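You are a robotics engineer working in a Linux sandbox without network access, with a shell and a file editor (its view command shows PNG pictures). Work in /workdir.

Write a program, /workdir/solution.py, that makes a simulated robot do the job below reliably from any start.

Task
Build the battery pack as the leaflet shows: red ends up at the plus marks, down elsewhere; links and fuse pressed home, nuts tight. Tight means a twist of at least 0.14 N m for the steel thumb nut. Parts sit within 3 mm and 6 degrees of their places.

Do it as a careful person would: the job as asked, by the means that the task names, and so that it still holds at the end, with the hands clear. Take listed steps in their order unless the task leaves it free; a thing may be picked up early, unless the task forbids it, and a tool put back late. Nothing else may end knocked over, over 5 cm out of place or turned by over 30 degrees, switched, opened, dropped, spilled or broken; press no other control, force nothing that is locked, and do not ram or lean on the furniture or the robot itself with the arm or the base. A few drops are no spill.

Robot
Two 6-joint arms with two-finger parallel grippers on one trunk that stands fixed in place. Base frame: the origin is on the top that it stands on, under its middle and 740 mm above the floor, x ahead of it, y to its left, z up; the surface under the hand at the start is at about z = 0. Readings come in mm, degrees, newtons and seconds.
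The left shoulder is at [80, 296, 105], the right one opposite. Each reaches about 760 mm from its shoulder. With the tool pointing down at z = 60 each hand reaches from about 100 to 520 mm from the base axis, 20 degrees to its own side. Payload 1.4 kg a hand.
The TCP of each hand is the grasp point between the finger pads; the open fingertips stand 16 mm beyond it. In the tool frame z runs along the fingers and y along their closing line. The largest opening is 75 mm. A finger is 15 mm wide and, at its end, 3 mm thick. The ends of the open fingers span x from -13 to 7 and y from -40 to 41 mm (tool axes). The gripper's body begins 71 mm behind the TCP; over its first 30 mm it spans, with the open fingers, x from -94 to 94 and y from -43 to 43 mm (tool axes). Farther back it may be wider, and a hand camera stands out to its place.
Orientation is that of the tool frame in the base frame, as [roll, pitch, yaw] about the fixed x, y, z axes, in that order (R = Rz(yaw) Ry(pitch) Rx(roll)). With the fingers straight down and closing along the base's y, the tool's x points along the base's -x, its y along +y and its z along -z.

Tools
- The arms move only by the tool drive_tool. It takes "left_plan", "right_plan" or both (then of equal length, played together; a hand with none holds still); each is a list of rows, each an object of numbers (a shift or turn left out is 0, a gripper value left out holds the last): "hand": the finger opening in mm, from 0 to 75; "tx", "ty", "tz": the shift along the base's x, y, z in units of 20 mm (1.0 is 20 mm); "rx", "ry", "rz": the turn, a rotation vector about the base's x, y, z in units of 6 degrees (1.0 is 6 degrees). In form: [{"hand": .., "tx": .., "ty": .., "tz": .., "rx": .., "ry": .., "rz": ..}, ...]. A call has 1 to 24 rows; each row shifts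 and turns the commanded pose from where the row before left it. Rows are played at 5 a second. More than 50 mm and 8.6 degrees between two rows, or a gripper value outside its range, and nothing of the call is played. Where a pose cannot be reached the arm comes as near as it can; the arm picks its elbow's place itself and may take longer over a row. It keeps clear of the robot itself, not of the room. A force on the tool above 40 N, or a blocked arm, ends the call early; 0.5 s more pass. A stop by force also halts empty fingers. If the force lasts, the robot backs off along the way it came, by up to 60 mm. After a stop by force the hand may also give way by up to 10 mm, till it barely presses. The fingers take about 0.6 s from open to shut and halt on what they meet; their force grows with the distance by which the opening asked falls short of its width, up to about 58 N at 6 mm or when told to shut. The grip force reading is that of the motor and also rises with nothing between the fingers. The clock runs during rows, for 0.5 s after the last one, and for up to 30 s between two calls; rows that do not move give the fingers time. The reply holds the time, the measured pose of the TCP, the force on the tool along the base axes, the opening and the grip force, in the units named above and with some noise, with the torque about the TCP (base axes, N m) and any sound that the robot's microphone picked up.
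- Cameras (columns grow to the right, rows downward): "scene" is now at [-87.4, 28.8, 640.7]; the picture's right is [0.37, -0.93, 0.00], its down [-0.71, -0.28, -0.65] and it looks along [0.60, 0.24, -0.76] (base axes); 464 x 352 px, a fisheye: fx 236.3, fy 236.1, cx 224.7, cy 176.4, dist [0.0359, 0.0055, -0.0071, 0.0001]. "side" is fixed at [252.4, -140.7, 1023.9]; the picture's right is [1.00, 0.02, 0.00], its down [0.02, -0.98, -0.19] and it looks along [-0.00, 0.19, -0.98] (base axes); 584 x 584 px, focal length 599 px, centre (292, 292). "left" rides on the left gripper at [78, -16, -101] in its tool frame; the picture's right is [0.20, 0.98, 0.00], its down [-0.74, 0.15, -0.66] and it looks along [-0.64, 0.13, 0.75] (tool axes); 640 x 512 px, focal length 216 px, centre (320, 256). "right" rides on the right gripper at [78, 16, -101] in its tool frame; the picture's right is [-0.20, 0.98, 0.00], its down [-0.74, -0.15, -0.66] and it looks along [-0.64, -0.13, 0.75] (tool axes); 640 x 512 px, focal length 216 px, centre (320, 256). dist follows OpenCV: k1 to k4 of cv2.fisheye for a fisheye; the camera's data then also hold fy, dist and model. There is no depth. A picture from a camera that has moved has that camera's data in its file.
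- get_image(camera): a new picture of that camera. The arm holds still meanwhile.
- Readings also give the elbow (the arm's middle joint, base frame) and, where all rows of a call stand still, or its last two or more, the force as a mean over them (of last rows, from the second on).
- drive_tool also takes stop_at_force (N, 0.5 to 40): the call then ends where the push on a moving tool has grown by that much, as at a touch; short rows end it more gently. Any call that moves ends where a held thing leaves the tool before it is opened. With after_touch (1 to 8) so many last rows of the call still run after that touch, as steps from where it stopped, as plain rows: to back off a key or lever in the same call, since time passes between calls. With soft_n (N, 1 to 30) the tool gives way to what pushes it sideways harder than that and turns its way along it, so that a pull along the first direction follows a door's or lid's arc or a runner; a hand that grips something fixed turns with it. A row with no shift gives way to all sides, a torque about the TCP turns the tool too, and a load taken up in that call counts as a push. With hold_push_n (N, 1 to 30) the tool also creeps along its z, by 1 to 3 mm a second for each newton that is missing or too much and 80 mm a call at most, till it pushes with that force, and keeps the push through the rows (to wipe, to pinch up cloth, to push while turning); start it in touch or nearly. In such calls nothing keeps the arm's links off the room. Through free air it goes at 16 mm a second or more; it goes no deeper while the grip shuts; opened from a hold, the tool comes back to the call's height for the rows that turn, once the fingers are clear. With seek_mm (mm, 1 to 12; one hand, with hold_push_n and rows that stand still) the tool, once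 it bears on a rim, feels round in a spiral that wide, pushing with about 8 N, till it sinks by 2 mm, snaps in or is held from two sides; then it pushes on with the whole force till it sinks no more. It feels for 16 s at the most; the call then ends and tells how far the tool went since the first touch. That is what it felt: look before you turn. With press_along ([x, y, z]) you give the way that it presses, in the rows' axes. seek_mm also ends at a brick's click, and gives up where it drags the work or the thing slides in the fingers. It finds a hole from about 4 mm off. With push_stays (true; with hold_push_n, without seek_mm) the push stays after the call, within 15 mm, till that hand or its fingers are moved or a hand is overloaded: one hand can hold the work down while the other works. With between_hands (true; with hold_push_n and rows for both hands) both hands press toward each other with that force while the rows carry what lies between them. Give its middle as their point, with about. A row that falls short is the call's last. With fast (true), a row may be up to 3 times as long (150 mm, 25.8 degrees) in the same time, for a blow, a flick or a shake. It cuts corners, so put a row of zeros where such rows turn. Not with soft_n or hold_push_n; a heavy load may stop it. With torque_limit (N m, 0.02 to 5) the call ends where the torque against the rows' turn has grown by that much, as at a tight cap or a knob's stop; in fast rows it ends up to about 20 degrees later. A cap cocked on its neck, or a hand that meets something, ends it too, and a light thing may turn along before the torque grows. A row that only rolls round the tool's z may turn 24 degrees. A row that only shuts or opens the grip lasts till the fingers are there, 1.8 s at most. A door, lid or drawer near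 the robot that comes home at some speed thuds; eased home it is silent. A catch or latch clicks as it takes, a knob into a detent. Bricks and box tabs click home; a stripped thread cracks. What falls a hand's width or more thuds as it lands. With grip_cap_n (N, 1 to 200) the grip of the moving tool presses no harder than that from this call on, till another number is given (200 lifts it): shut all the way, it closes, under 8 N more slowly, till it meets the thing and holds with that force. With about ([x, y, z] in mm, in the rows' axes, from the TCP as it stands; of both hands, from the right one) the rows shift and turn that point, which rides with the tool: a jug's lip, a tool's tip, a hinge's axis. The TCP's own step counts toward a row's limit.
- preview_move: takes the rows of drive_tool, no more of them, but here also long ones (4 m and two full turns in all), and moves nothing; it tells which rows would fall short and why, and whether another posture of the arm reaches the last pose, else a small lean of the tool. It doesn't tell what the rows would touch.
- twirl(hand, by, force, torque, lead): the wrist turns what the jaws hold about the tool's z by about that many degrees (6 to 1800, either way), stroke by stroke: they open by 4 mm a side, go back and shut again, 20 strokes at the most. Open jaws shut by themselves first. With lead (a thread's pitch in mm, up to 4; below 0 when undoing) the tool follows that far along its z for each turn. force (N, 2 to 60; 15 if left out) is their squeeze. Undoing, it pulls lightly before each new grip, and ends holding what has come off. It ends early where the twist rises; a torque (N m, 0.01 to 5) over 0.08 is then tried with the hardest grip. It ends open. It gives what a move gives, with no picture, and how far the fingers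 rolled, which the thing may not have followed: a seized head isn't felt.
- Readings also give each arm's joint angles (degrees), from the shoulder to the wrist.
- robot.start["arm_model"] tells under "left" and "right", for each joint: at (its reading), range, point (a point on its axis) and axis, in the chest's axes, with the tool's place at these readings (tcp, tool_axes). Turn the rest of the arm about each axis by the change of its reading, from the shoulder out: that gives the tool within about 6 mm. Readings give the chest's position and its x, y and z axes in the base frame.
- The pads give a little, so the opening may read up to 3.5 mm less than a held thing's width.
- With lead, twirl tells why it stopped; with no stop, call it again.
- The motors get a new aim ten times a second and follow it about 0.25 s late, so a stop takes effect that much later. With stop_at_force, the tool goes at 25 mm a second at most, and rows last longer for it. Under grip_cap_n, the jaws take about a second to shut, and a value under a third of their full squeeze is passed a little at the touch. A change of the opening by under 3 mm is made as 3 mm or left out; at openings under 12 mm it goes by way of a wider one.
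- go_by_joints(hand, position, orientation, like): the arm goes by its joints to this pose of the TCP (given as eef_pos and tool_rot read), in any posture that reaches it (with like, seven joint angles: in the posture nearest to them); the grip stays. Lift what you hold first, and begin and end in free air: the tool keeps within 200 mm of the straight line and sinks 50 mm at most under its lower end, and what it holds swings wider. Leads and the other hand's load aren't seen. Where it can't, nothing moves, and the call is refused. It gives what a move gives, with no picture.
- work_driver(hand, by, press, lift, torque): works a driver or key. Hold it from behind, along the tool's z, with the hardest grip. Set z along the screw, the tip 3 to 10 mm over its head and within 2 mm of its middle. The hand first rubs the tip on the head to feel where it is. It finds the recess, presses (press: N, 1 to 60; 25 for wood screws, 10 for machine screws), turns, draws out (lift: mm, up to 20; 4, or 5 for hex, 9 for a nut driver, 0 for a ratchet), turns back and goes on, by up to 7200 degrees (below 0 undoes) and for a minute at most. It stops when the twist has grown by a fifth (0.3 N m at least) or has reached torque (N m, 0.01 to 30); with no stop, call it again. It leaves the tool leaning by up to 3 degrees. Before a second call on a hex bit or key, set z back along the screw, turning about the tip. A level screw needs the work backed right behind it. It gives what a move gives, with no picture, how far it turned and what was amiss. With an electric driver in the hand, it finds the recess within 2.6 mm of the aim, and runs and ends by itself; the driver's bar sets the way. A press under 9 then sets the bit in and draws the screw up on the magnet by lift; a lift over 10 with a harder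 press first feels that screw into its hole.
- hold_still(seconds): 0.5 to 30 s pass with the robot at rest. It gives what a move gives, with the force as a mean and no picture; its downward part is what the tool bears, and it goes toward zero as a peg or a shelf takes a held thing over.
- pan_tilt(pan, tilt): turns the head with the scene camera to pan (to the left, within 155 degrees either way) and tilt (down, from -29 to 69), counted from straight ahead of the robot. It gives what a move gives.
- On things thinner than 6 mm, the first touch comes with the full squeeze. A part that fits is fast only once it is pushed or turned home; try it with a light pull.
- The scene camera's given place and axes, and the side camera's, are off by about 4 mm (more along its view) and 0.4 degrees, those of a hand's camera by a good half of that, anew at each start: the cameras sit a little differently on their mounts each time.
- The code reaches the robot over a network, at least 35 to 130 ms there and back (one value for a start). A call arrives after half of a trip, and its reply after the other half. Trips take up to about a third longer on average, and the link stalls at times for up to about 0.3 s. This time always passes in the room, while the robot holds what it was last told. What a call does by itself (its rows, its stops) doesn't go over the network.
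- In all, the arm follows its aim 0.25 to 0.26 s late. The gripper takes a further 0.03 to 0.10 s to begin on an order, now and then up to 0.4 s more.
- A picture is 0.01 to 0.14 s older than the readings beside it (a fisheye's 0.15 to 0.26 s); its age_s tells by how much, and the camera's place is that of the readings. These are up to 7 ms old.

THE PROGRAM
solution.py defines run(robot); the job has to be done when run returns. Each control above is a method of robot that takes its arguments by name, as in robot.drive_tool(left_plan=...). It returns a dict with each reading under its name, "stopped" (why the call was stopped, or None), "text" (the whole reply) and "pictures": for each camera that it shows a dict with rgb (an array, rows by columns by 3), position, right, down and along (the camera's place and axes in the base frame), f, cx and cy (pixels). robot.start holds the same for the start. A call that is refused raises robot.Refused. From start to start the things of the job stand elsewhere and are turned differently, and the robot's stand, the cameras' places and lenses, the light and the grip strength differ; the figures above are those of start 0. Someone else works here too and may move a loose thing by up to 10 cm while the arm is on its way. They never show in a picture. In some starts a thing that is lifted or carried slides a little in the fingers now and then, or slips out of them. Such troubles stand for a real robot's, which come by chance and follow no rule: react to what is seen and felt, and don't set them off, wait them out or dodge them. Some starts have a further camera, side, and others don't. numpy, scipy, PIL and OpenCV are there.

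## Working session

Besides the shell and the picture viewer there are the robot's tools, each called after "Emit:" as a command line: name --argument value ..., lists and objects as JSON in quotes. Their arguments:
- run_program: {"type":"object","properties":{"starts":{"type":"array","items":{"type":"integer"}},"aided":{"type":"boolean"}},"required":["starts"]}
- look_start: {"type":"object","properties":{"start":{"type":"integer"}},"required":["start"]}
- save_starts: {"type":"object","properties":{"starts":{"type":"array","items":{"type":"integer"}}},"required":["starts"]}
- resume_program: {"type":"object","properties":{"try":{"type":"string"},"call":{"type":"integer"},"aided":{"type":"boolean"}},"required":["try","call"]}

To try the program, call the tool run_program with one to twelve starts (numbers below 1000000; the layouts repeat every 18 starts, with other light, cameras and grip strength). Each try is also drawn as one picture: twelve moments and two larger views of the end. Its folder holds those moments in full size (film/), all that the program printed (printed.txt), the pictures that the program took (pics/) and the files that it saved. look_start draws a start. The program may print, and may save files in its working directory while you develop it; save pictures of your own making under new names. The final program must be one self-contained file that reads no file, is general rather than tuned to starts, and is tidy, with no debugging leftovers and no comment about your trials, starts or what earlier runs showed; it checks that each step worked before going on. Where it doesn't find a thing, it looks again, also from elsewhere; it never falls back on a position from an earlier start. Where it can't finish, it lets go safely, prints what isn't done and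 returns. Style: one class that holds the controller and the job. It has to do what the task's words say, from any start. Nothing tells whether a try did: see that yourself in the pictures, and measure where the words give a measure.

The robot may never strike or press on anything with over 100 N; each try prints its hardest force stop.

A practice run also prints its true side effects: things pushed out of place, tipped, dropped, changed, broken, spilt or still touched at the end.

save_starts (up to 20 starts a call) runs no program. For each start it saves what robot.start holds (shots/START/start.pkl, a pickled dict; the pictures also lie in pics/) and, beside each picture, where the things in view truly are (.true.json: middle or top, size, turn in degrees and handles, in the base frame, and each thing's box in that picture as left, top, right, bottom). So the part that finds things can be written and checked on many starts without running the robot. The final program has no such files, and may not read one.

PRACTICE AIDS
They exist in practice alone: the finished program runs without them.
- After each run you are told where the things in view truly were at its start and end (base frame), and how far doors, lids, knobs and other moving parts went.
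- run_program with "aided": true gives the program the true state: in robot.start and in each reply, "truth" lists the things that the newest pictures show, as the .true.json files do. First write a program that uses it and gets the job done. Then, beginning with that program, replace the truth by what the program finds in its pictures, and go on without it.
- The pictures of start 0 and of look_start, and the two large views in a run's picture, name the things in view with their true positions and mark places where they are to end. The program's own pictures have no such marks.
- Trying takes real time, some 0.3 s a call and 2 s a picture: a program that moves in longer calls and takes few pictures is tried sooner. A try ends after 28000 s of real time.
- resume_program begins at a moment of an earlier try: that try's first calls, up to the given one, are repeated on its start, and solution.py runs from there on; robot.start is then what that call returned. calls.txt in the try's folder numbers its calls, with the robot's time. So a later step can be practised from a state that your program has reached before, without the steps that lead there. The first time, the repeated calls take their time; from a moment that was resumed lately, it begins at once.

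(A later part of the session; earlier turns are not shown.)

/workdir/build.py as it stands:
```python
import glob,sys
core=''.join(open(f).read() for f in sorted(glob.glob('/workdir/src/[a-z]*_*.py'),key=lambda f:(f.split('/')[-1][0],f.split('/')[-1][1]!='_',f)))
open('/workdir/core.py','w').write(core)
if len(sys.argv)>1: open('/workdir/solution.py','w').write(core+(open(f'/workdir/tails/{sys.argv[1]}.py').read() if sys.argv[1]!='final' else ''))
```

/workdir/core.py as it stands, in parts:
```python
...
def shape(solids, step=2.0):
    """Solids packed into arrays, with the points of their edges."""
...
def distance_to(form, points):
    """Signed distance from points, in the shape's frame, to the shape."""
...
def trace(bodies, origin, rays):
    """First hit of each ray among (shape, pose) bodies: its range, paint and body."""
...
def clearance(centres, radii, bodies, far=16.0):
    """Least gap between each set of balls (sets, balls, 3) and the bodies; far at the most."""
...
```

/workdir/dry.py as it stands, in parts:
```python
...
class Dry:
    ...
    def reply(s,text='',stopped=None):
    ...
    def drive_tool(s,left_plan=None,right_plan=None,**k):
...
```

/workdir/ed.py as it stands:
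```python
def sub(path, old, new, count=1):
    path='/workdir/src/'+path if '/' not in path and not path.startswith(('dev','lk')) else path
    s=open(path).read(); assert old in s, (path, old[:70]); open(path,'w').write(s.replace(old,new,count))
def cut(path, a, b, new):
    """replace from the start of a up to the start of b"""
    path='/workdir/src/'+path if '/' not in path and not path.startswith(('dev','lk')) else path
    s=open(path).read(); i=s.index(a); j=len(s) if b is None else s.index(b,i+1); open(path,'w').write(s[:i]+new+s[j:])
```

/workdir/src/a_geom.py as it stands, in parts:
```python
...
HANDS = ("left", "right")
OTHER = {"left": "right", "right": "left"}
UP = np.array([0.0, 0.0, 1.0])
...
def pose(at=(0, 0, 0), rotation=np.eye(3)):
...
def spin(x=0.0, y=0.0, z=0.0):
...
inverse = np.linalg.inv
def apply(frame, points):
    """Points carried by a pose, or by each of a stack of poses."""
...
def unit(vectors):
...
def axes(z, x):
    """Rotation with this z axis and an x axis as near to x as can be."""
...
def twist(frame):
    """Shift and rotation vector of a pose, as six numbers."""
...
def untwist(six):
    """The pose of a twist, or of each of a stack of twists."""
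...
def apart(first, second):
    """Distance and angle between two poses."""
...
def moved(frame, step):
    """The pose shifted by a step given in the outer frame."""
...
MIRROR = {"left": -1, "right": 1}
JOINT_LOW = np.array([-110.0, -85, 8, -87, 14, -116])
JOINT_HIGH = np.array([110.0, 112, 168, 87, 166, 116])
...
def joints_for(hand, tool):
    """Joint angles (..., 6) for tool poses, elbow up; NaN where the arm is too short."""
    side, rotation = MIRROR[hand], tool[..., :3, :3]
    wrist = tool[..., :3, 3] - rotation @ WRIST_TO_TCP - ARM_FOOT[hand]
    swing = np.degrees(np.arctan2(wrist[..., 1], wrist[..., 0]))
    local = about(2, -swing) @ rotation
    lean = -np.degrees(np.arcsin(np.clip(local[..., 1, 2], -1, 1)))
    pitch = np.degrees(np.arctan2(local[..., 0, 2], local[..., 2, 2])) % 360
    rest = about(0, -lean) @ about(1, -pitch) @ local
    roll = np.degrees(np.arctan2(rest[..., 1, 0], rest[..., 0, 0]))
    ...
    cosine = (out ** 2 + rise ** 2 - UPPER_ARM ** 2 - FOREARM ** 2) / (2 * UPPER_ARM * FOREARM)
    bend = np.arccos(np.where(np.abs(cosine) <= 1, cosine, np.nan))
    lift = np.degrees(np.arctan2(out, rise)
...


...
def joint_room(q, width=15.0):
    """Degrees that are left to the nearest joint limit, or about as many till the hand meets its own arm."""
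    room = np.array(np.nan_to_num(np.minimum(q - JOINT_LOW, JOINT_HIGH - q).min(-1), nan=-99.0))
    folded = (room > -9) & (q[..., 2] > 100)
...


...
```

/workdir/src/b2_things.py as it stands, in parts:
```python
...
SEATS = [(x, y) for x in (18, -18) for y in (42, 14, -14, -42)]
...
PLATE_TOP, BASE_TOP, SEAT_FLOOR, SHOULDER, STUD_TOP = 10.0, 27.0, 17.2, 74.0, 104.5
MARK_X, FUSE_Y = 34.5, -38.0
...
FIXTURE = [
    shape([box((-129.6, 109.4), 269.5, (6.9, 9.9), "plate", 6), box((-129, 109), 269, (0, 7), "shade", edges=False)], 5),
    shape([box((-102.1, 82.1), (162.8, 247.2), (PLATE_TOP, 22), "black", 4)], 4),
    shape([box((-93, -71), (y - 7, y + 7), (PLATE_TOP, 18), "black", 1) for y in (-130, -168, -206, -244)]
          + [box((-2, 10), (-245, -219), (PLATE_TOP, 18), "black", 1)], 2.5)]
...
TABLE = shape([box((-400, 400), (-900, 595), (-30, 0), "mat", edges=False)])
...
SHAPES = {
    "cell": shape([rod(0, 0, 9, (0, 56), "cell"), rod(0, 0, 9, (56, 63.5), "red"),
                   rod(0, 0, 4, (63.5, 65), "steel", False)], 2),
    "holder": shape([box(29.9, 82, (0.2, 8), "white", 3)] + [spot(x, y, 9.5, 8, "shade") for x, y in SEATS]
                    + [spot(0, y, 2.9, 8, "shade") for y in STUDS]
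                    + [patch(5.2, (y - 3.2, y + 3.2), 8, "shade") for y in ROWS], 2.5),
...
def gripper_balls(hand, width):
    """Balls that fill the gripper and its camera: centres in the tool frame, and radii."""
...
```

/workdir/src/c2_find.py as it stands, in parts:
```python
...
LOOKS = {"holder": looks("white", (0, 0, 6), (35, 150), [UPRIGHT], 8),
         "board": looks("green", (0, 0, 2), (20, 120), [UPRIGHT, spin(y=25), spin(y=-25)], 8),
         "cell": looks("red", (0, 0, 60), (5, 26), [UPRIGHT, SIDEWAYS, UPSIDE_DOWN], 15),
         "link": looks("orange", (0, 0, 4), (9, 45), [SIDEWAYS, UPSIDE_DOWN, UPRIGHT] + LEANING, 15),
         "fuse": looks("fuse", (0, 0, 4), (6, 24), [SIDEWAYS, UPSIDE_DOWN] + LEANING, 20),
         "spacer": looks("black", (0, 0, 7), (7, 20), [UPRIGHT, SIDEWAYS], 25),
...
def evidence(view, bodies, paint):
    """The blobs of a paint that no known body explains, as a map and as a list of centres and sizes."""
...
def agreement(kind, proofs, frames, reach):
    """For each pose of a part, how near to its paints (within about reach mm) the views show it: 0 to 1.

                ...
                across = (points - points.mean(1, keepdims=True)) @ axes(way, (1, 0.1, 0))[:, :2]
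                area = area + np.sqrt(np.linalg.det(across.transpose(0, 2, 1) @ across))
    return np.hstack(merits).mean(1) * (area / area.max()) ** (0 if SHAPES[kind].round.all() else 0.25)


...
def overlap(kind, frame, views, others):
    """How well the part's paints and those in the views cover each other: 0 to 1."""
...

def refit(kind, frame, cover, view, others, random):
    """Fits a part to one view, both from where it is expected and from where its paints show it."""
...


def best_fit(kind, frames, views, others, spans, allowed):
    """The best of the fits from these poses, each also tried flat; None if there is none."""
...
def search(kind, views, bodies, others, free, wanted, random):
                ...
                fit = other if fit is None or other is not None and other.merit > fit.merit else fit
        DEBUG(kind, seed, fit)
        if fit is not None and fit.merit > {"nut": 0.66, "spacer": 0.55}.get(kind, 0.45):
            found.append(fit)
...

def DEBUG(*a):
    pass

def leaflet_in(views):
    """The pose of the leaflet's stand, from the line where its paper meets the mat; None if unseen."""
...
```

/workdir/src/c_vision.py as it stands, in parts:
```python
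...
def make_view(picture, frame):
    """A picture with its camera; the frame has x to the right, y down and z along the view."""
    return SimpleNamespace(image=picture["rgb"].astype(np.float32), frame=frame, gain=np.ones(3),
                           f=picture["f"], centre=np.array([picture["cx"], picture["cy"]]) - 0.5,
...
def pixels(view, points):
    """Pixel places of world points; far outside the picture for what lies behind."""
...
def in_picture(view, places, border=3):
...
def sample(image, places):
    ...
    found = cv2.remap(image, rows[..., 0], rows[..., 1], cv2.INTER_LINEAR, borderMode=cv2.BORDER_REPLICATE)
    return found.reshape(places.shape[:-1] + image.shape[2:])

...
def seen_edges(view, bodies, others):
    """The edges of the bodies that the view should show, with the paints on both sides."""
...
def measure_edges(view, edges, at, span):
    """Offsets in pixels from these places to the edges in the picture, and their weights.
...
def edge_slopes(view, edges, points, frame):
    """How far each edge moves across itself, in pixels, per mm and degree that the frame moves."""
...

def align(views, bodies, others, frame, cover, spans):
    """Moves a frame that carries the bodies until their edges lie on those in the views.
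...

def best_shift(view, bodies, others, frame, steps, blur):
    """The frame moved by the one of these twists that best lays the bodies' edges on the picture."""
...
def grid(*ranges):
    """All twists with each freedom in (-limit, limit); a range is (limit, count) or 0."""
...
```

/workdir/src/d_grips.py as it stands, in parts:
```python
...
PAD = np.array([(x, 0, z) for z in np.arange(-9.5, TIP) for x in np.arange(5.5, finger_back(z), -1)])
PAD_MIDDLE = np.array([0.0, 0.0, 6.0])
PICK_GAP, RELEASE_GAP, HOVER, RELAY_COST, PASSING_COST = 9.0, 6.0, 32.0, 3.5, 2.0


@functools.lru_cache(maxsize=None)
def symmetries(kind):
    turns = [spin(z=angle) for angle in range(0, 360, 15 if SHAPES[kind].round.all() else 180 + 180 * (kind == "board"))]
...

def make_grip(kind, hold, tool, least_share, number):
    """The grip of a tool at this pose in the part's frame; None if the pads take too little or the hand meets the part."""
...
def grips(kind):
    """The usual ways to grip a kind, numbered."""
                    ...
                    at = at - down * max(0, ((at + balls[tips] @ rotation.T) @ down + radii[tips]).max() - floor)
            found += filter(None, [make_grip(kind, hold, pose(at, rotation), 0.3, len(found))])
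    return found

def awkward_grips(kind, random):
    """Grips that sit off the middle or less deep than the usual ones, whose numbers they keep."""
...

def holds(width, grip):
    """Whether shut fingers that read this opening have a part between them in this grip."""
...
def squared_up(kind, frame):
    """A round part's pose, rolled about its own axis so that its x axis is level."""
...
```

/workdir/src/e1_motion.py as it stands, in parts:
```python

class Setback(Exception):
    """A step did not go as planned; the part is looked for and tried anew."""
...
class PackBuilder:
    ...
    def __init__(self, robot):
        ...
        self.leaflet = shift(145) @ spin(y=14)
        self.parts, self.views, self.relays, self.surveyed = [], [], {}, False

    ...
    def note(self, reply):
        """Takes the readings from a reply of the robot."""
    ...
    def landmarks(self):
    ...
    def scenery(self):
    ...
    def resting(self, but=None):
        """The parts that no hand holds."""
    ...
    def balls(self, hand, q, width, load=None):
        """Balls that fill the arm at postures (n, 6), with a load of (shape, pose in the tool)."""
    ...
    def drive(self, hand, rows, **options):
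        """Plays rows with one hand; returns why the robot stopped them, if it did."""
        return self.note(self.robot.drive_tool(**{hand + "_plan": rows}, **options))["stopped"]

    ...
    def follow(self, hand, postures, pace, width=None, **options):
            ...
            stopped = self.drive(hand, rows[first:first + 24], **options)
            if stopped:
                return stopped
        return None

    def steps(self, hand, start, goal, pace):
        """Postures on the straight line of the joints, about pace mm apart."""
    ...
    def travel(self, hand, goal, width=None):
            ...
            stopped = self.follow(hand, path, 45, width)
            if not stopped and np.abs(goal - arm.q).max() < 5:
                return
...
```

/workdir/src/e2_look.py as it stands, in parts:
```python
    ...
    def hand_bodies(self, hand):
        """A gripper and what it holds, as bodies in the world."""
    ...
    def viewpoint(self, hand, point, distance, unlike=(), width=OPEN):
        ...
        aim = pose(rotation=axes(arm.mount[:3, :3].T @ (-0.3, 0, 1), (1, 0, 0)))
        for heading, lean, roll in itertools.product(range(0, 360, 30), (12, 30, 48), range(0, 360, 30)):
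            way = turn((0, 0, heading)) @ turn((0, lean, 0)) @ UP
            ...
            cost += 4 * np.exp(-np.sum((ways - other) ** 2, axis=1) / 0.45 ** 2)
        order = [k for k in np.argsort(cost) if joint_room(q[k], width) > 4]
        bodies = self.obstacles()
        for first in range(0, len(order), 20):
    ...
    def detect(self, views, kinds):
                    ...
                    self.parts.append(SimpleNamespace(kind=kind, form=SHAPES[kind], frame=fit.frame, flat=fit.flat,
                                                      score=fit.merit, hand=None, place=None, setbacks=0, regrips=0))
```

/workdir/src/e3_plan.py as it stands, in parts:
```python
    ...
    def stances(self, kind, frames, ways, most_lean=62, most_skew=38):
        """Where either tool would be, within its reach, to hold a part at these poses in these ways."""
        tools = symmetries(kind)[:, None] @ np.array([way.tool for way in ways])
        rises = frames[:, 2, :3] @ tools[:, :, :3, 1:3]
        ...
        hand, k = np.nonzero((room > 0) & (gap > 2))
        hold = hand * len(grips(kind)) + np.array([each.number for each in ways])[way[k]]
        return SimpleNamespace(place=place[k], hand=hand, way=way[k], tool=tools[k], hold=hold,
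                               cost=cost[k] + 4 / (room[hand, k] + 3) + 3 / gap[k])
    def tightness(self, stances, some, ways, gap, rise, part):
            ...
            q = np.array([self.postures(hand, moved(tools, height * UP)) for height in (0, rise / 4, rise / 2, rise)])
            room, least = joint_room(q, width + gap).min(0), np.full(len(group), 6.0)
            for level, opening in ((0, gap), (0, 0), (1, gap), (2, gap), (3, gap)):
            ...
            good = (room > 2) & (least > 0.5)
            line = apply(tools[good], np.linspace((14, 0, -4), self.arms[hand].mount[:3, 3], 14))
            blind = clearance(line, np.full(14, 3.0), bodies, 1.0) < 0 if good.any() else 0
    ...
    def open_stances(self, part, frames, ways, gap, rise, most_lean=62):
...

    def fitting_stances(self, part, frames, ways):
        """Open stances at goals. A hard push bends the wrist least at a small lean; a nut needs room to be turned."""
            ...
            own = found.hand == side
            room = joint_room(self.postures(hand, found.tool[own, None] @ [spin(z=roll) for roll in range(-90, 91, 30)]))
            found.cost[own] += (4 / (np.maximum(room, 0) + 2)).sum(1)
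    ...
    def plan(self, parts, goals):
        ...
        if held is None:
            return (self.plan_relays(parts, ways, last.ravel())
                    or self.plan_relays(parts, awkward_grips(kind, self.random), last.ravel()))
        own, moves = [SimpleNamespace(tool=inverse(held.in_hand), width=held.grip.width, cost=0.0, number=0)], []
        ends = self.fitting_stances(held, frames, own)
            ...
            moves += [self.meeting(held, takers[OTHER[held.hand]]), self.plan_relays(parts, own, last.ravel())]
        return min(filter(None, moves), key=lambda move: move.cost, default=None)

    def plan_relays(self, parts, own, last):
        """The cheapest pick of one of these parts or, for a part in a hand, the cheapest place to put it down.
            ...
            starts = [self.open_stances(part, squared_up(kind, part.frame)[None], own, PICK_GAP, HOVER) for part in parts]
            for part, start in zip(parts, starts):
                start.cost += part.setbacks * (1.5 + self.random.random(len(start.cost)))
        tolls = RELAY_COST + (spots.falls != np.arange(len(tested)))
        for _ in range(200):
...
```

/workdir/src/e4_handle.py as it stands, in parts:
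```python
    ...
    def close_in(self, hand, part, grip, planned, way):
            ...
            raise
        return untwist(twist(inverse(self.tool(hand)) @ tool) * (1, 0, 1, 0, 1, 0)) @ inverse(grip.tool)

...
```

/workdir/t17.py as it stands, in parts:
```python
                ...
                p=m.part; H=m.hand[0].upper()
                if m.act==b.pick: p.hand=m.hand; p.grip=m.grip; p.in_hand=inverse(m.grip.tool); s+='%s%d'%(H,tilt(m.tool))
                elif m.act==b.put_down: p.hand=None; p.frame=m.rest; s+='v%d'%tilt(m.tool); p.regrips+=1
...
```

```bash
cd /workdir && cat > /tmp/e2.py <<'EOF'
from ed import *
cut('d_grips.py','def make_grip(','@functools.lru_cache(maxsize=None)\ndef grips','''def make_grip(kind, hold, usual, number, off=np.zeros(6)):
    """A grip that departs by a twist from a usual pose of the tool in the part's frame, or None if it is none.

    The hand comes at the pose "approach"; its closing pads square the part up, which gives "tool".
    """
    closing, middle, half, cost = hold
    width, area = 2 * abs(np.dot(closing, half)), np.prod(2 * np.array(half)[np.abs(closing) < 1])
    pivot = pose(middle, usual[:3, :3])
    tool = pivot @ untwist(off * IN_PADS) @ inverse(pivot) @ usual
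    approach = pivot @ untwist(off * (1 - IN_PADS)) @ inverse(pivot) @ tool
    share = (np.abs(apply(tool, PAD) - middle) <= half).all(1).sum() / area
    if share < (0.18 if off.any() else 0.3):
        return None
    for frame, gap in ((tool, RELEASE_GAP), (approach, PICK_GAP - 2)):
        jaws, sizes = gripper_balls("left", round(width + gap))
        if (distance_to(SHAPES[kind], apply(frame, jaws)) < sizes).any():
            return None
    return SimpleNamespace(tool=tool, approach=approach, width=width, cost=cost + 0.5 / share + np.hypot(off[3], off[5]) / 10,
                           hold=hold, usual=usual, number=number, off=off)


''')
sub('d_grips.py','make_grip(kind, hold, pose(at, rotation), 0.3, len(found))','make_grip(kind, hold, pose(at, rotation), len(found))')
cut('d_grips.py','def awkward_grips(','def holds(','''def jostled(kind, ways, count, scale, random):
    """Up to so many grips that sit a little otherwise than these."""
    ways = ways * (count // len(ways) + 1)
    steps = scale * (MOST_OFF[1] - MOST_OFF[0]) * random.uniform(-0.5, 0.5, (len(ways), 6))
    return list(filter(None, [make_grip(kind, way.hold, way.usual, way.number, np.clip(way.off + step, *MOST_OFF))
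                              for way, step in zip(ways, steps)]))


''')
sub('d_grips.py','PICK_GAP, RELEASE_GAP,','''IN_PADS = np.array([1, 0, 1, 0, 1, 0])
MOST_OFF = np.array([(-7, -2, -6, -14, -5, -22), (9, 2, 1, 14, 5, 22)])
PICK_GAP, RELEASE_GAP,''')
sub('e4_handle.py','* (1, 0, 1, 0, 1, 0))','* IN_PADS)')
sub('e3_plan.py','np.array([way.tool for way in ways])','np.array([way.approach for way in ways])')
sub('e3_plan.py','SimpleNamespace(tool=inverse(held.in_hand), width=held.grip.width, cost','SimpleNamespace(approach=inverse(held.in_hand), width=held.grip.width, cost')
sub('e3_plan.py','tool=tools[k], hold=hold,','tool=tools[k], hold=hold, leeway=np.zeros(len(k)),')
cut('e3_plan.py','            room, least = joint_room(q, width','            line = apply(tools[good]','''            room = joint_room(q, width + gap).min(0)
            least = np.where(room > 2, 6.0, room - 9)
            for level, opening in ((0, gap), (0, 0), (1, gap), (2, gap), (3, gap)):
                live = np.flatnonzero(least > 0.5)
                if len(live):
                    centres, radii = self.balls(hand, q[level, live], width + opening)
                    radii = radii + 3 * (radii > 12)
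                    floor = clearance(centres, radii, floors if level == 0 else [], 1.0)
                    least[live] = np.min([least[live], clearance(centres, radii, bodies, 6.0), floor + 9 * (floor > 0.3)], axis=0)
            good, stances.leeway[some[group]] = least > 0.5, least
''')
sub('e3_plan.py','    def fitting_stances(','''    def awkward_grips(self, part):
        """Grips for a part in a tight spot: the usual ones are jostled, and those with the most leeway live on."""
        ways = grips(part.kind)
        for scale in (1, 1, 0.5, 0.3):
            tries = ways + jostled(part.kind, ways, 400 if part.form.round.all() else 1500, scale, self.random)
            found = self.open_stances(part, squared_up(part.kind, part.frame)[None], tries, PICK_GAP, HOVER)
            ranked = [tries[k] for k in dict.fromkeys(found.way[np.argsort(np.minimum(found.cost, 50 - found.leeway))])]
            ways = [way for k, way in enumerate(ranked) if sum(each.number == way.number for each in ranked[:k]) < 5][:30] or ways
        return ways

    def fitting_stances(''')
sub('e3_plan.py','''            return (self.plan_relays(parts, ways, last.ravel())
                    or self.plan_relays(parts, awkward_grips(kind, self.random), last.ravel()))
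''','''            awkward = (self.plan_relays([part], self.awkward_grips(part), last.ravel()) for part in parts)
            return self.plan_relays(parts, ways, last.ravel()) or next(filter(None, awkward), None)
''')
EOF
PYTHONPATH=. python /tmp/e2.py && python build.py && sed -i "s/s+='%s%d'%(H,tilt(m.tool))/s+='%s%d'%(H,tilt(m.tool))+(str(m.grip.off.round().astype(int))+'%.1f'%m.cost if m.grip.off.any() else '')/" t17.py && (OMP_NUM_THREADS=1 K="link nut board spacer fuse" python t17.py 1 2 3 4 > v/a.txt 2>&1 & OMP_NUM_THREADS=1 K="link nut board spacer fuse" python t17.py 6 7 8 17 > v/b.txt 2>&1; wait; cat v/a.txt v/b.txt | sed 's/|ce *//g;s/  */ /g')
```

```text
1 |ho |li R0x>10 R24x>10 R-19x>10 R-7x>10 |sp R10>10 R20>20 |bo L20>20 |nu R10>10 R10>10 |fu R0v0R10x>20 15s max 3.6
2 |ho |li R10x>20 R-20x>20 L40x>10 R10x>20 |sp L20>20 L40>40 |bo R10>10 |nu R10>10 R24[ 2 -2 -2 -1 -4 -1]13.7v24L50v-40L10>10 |fu R22v-10L10x>20 17s max 3.6
3 |ho |li R-10v-10L0x>10 L45v45L20x>10 R2[-3 0 0 0 -2 0]8.9v2L0x>10 R-11[-1 -1 -2 0 0 0]9.3v-10L0x>10 |sp R16>20 R20>20 |bo R16[ 5 -1 -3 -6 -1 -4]9.7v46R-10>-10 |nu R10>10 R20v20R10>10 |fu R0v0L10x>20 20s max 3.3
4 |ho |li R0x>20 R10x>20 L16x>10 R-9x>10 |sp R-10>-10 R40>40 |bo R20>20 |nu R10>10 R25[ 3 1 -3 -2 -5 3]13.6v25L50v-40L10>10 |fu R10x>20 13s max 3.3
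6 |ho |li R0x>10 L-20x>10 R-20v-20L0x>10 R20v20L20x>20 |sp R10>10 R20>20 |bo R14[ 9 -1 -5 2 2 9]4.6>33 |nu R10>10 L20v20L10>10 |fu L12x>20 16s max 3.8
7 |ho |li R10x>20 R0v0L0x>20 R2v0L0x>10 R10v10L0x>10 |sp R20>20 R20>20 |bo R10>10 |nu R10>10 R-20v-20R10>10 |fu R-3[3 2 1 8 5 3]13.3v-40L35x>20 20s max 4.9
8 |ho |li R0x>10 R0x>10 R0v0R0x>10 R11[ 3 -1 -3 -1 -1 -2]5.2x>10 |sp L20>20 R40[-1 1 1 0 5 1]3.9v-30L20>20 |bo L20>20 |nu L10>10 R40v40L10>10 |fu R10x>20 16s max 3.3
17 |ho |li R0x>10 R0x>20 R10x>20 L45x>20 |sp L10>10 L20>20 |bo R-13v-10L20>20 |nu R10>10 R10v10L10>10 |fu R10x>20 11s max 3.3
```

```bash
cd /workdir && grep -v "^   \[" runs/022_start0/out.txt | tail -14 | cut -c1-120; grep -h "sight nut" runs/020_start*/out.txt | awk '{print $3,$4}' | cut -d/ -f1 | tr '\n' ' ' | cut -c1-900; echo; cat fi.py | head -30; python fi.py 020_start5 link 2 2>&1 | cut -c1-1500
```

```text
  still [ 394.6 -297.9    9.5] [3.9, -0.2, 29.7] 61.1
push 30 [ 394.3 -298.     8.7] [4.1, 0.6, 30.6] 63.3
  pic [ 394.32 -297.81    8.93]
  still [ 394.3 -298.     8.7] [3.5, 0.1, 30.8] 64.4
push 1 [ 397.7 -297.8   15.1] [-2.6, 1.0, 3.7] 65.7
  pic [ 397.71 -297.62   15.34]
  still [ 397.7 -297.8   15.1] [-3.8, 0.0, 4.1] 66.8
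up10 [ 397.4 -297.9   20.9] [0.2, 0.0, -1.9] 67.6
push30 [ 394.6 -298.    10.6] [4.8, 0.6, 29.4] 70.2
up10 [ 397.1 -298.    14. ] [4.2, 0.1, 16.7] 70.9
up10 [ 397.3 -298.    18.1] [-4.5, 0.1, 0.0] 71.7
push30 [ 394.2 -298.     9.9] [3.3, -0.3, 28.2] 74.2
soft [ 397.5 -298.    14.9] [-0.1, -0.2, 6.2] 75.4
up10 [ 398.4 -297.2   20.9] [0.0, 0.1, -2.4] 76.2
OK e0.00 OK e0.00 OK e0.02 OK e0.70 OK e0.76 OK e0.83 OK e0.76 OK e0.72 OK e0.81 OK e0.82 OK e0.51 OK e0.53 OK e0.52 OK e0.46 OK e0.32 OK e0.34 OK e0.32 OK e0.36 OK e0.44 OK e0.36 OK e0.41 OK e0.62 OK e0.59 OK e0.72 OK e0.68 OK e0.75 OK e0.73 OK e0.71 OK e0.92 OK e0.84 OK e0.87 OK e0.78 OK e0.76 OK e0.74 OK e0.49 OK e0.75 OK e0.69 OK e0.67 OK e0.69 OK e0.70 OK e0.63 OK e0.63 OK e0.24 OK e0.66 OK e0.68 OK e0.68 OK e0.60 OK e0.70 OK e0.67 OK e0.76 OK e0.74 OK e0.69 OK e0.77 OK e0.48 OK e0.74 OK e0.81 OK e0.90 

"""compact trace of fit_in moves: python fi.py run kind [max]"""
import sys,re
run,kind=sys.argv[1:3]; mx=int(sys.argv[3]) if len(sys.argv)>3 else 99; W=int(sys.argv[4]) if len(sys.argv)>4 else 520
blocks=open(f'/workdir/runs/{run}/out.txt').read().split('== call ')[1:]; n=0
for b in blocks:
    L=b.split('\n')
    if L[0].split()[2] not in kind or 'fit_in' not in L[1]: continue
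    n+=1
    if n>mx: break
    s=L[0].split()[0]+' '+L[0].split()[2][:2]+' t'+re.search(r"'tilt', (-?\d+)",L[1])[1]+':'
    for l in L[2:]:
        if 'UNSURE' in l: s+=' ?'
        m=re.search(r'load e(\S+)/(\d+).*slip \[(.*?)\].* at \[(.*?)\] z \[(.*?)\]',l)
        if m:
            sl=[float(x) for x in m[3].split()]; s+=' (%s)'%m[4].replace(' ',',')+('~%.1f,%.1f,%.0f°'%(sl[0],sl[2],sl[4]) if max(abs(sl[0]),abs(sl[2]),abs(sl[4])/2)>.7 else '')+('e'+m[1][1:] if float(m[1])<.7 else '')
        m=re.search(r"drive \d+ \{'hold_push_n': ([\d.]+)(.*?)\} \S+ (\S+)s went \[\S+ \S+ (\S+)\] F \[\S+ \S+ (\S+)\]",l)
        if m: s+=' %s%.0f[%ss dz%s F%.0f]'%('SEEK' if 'seek' in m[2] else 'PUSH',float(m[1]),m[3],m[4],float(m[5]))
        if 'heard' in l: s+=' *'+l.split('heard:')[1].strip()
        if 'standing' in l: s+=' ST'+l.split('standing')[1].split(' ',2)[2]
        if 'passed its limit' in l or 'blocked' in l: s+=' STOP'
    print(s[:W])
560 li t19: (-1.9,-42.3,110.5) (-0.7,-41.4,92.2)~-0.1,-0.2,2° (-0.8,-42.7,91.3) (0.0,-41.5,92.5) (-0.1,-41.0,88.7) SEEK8[17.1s dz-3.2 F5] (-0.1,-41.5,85.8) *snap PUSH21[2.5s dz-3.5 F21] (-0.1,-41.5,83.7) STe0.89/88 o0.96 [-0.4 0.1 1.1] 0.5deg
627 li t7: (-1.4,42.1,111.0)~0.0,-0.3,2° (-0.1,42.1,91.8)e.60 (0.1,42.3,87.8)e.59 SEEK8[17.3s dz-3.6 F11] (0.5,42.6,84.2) *snap PUSH21[2.5s dz-3.9 F23] (-2.0,42.0,81.9)e.61 STOP STe0.84/73 o0.96 [-0.0 0.1 0.2] 0.6deg
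```

```bash
cd /workdir && df -h /workdir | tail -1; cat > /tmp/e3.py <<'EOF'
from ed import *
# --- kinematics without NaN
sub('a_geom.py','[-110.0, -85, 8,','[-110.0, -85, 28,')
sub('a_geom.py','elbow up; NaN where the arm is too short.','elbow up; the elbow is past its limit where the arm is too short.')
sub('a_geom.py','np.arccos(np.where(np.abs(cosine) <= 1, cosine, np.nan))','np.arccos(np.clip(cosine, -1, 1))')
sub('a_geom.py','np.array(np.nan_to_num(np.minimum(q - JOINT_LOW, JOINT_HIGH - q).min(-1), nan=-99.0))','np.array(np.minimum(q - JOINT_LOW, JOINT_HIGH - q).min(-1))')
# --- pictures
sub('c_vision.py','image=picture["rgb"].astype(np.float32)','image=np.asarray(picture["rgb"], np.uint8)')
sub('c_vision.py','return found.reshape(places.shape[:-1] + image.shape[2:])','return found.reshape(places.shape[:-1] + image.shape[2:]).astype(np.float32)')
cut('c_vision.py','def align(','def best_shift(','''def align(views, bodies, others, frame, cover, spans, start=None, worth=np.inf):
    """Moves a frame that carries the bodies until their edges lie on those in the views.

    The covariance gives the doubt in the frame's six freedoms, in its own axes. Blur may also swell
    or shrink the bodies a little, and a view's edges count for worth independent ones at the most.
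    The result holds the new frame, its covariance and the share of the expected edges that was found.
    """
    prior = np.eye(7) / 0.5 ** 2
    prior[:6, :6] = inverse(cover)
    now, known, score, count = frame if start is None else start, prior, 0.0, 0
    for span in spans:
        carry = now @ inverse(frame)
        placed = [(form, carry @ place) for form, place in bodies]
        rows = []
        for view in views:
            edges = seen_edges(view, placed, others)
            if len(edges.points):
                at, slopes = edge_slopes(view, edges, edges.points, now)
                offset, weight = measure_edges(view, edges, at, span)
                rows.append((np.c_[slopes, edges.facing], offset, weight, weight / (1 + weight.sum() / worth),
                             np.where(edges.clean, 1, 0.3)))
        if not rows:
            break
        slopes, offset, weight, say, due = (np.concatenate(column) for column in zip(*rows))
        drift, step = np.r_[twist(inverse(frame) @ now), 0], np.zeros(7)
        for scale in np.geomspace(0.7 * span, max(0.45, 0.15 * span), 6):
            left = offset - slopes @ step
            trust = say / (1 + (left / scale) ** 2) ** 2 / (1.5 * scale) ** 2
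            known = prior + (slopes.T * trust) @ slopes
            step = np.linalg.solve(known, slopes.T @ (trust * offset) - prior @ drift)
        now = now @ untwist(step[:6])
        good = np.clip(4 * weight, 0, 1) * np.exp(-0.5 * ((offset - slopes @ step) / 0.8) ** 2)
        score, count = (good * due).sum() / due.sum(), due.sum()
    return SimpleNamespace(frame=now, cover=inverse(known)[:6, :6], score=score, count=count)


''')
cut('c2_find.py','def refit(','def best_fit(','''def refit(kind, frame, near, far, views, others, random):
    """Fits a part to views within the doubt near; or within the doubt far, if it clearly fits better so."""
    form, fits = SHAPES[kind], []
    tries = frame @ untwist(random.multivariate_normal(np.zeros(6), far, 500) * random.uniform(0.2, 2, (500, 1)))
    if kind in ("nut", "spacer"):
        start = best_shift(views[0], [(form, frame)], others, frame, twist(inverse(frame) @ tries) / 2, 1.5)
    else:
        screens = [body for body in others if body[0] is not TABLE and body[0] is not FIXTURE[0]]
        start = tries[agreement(kind, [evidence(view, screens, LOOKS[kind].paint) for view in views], tries, 1.0).argmax()]
    for cover, first, spans in ((near, frame, (4, 3, 2, 2)), (far, start, (7, 5, 4, 3, 2, 2))):
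        fit = align(views, [(form, frame)], others, frame, cover, spans, first, 12)
        fit.merit, fit.far = (fit.score + overlap(kind, fit.frame, views, others)) / 2, cover is far
        fit.good = fit.count >= 12 and fit.score > 0.15 and fit.merit > 0.37
        fits.append(fit)
    return max(fits, key=lambda fit: fit.merit + fit.good - 0.08 * fit.far)


''')
sub('c2_find.py','np.sqrt(np.linalg.det(across.transpose(0, 2, 1) @ across))','np.sqrt(1 + np.abs(np.linalg.det(across.transpose(0, 2, 1) @ across)))')
sub('c2_find.py','        DEBUG(kind, seed, fit)\n','')
cut('c2_find.py','def DEBUG(','def leaflet_in(','''def plus_marks(views, bodies):
    """For each seat, whether the views show a red plus mark beside it."""
    marks = np.array([(np.sign(x) * MARK_X, y, BASE_TOP + 0.1) for x, y in SEATS])
    points, votes = (marks[:, None] + grid((2.6, 2), (2.6, 2), 0)).reshape(-1, 3), 0.0
    for view in views:
        at, ways = pixels(view, points), points - view.frame[:3, 3]
        ranges, colours = np.linalg.norm(ways, axis=1), sample(view.image, at) / view.gain
        shown = in_picture(view, at) & (trace(bodies + view.own, view.frame[:3, 3], unit(ways))[0] > ranges - 2)
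        votes = votes + view.sure * shown * (0.8 * colours[:, 0] - colours[:, 1]) / ranges ** 2
    return list(votes.reshape(len(SEATS), -1).sum(1) > 0)


''')
# --- motion
sub('e1_motion.py','''        return self.note(self.robot.drive_tool(**{hand + "_plan": rows}, **options))["stopped"]''','''        reply = self.note(self.robot.drive_tool(**{hand + "_plan": rows}, **options))
        return reply["stopped"] or (OUT_OF_REACH if OUT_OF_REACH in reply["text"] else None)''')
sub('e1_motion.py','class Setback(Exception):','''OUT_OF_REACH = "out of reach"


class Setback(Exception):''')
sub('e1_motion.py','if not stopped and np.abs(goal - arm.q).max() < 5:','if stopped in (None, OUT_OF_REACH) and np.abs(goal - arm.q).max() < 5:')
sub('e1_motion.py','''            if stopped:
                return stopped
        return None

    def park''','''            if stopped:
                return stopped if apart(self.tool(hand), tool)[0] > 2 * across + 1 else None
        return None

    def park''')
sub('e1_motion.py','self.parts, self.views, self.relays, self.surveyed = [], [], {}, False','self.parts, self.stages, self.barred, self.relays, self.surveyed = [], [], [], {}, False')
# --- looking
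sub('e2_look.py','(12, 30, 48), range','(12, 30, 48, 66), range')
sub('e2_look.py','''        order = [k for k in np.argsort(cost) if joint_room(q[k], width) > 4]
''','''        usable = (joint_room(q, width) > 4) & (trace(self.hand_bodies(OTHER[hand])[:1], point, ways)[2] < 0)
        order = [k for k in np.argsort(cost) if usable[k]]
''')
sub('e2_look.py','''                                                      score=fit.merit, hand=None, place=None, setbacks=0, regrips=0))''','''                                                      score=fit.merit, hand=None, place=None, regrips=0))''')
# --- planning
sub('e3_plan.py','''        hold = hand * len(grips''','''        for barred in self.barred:
            cost += 1.5 * np.exp(-(((tools - barred)[:, :3] * (3, 3, 3, 0.05)) ** 2).sum((1, 2)))
        hold = hand * len(grips''')
sub('e3_plan.py','''            for part, start in zip(parts, starts):
                start.cost += part.setbacks * (1.5 + self.random.random(len(start.cost)))
''','')
sub('e3_plan.py','for roll in range(-90, 91, 30)]','for roll in range(-120, 61, 30)]')
sub('e3_plan.py','''        return min(filter(None, moves), key=lambda move: move.cost, default=None)
''','''        return min(filter(None, moves), key=lambda move: move.cost, default=None) or self.shedding(held, own)

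    def shedding(self, part, own):
        """The move that leaves the part in a hand on a free spot of the mat just as it hangs there, or None."""
        frames, reach = [], np.linalg.norm(part.form.most - part.form.least) / 2
        spots = grid((60, 7), (300, 21), 0) - (210, 0, -4)
        spots = spots[clearance(spots[:, None], np.array([reach]), self.landmarks() + self.scenery()[1:] + self.resting()) > 0]
        for heading in (-60, 0, 60):
            frame = spin(z=heading) @ spin(y=175) @ part.in_hand
            frames += [moved(frame, spot * (1, 1, 0) - apply(frame, part.form.points)[:, 2].min() * UP) for spot in spots]
        found = self.open_stances(part, np.reshape(frames, (-1, 4, 4)), own, PICK_GAP, HOVER)
        found.cost[found.hand != HANDS.index(part.hand)] = np.inf
        if not np.isfinite(found.cost).any():
            return None
        tool = found.tool[found.cost.argmin()]
        return SimpleNamespace(act=self.put_down, part=part, hand=part.hand, tool=tool, rest=None, cost=np.inf)
''')
sub('e3_plan.py','''        own, moves = [SimpleNamespace(approach=inverse(held.in_hand), width=held.grip.width, cost=0.0, number=0)], []
''','''        own, moves = present_grip(held), []
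''')
sub('e3_plan.py','or self.shedding(held, own)','or self.shedding(held)')
sub('e3_plan.py','def shedding(self, part, own):','def shedding(self, part):')
sub('e3_plan.py','(-1, 4, 4)), own, PICK_GAP','(-1, 4, 4)), present_grip(part), PICK_GAP')
sub('d_grips.py','def holds(','''def present_grip(part):
    """The way in which a hand holds this part, as a list of one grip."""
    return [SimpleNamespace(approach=inverse(part.in_hand), width=part.grip.width, cost=0.0, number=0)]


def holds(''')
EOF
PYTHONPATH=. python /tmp/e3.py
```

```text
/dev/vda        252G  2.3G   79G   3% /
```

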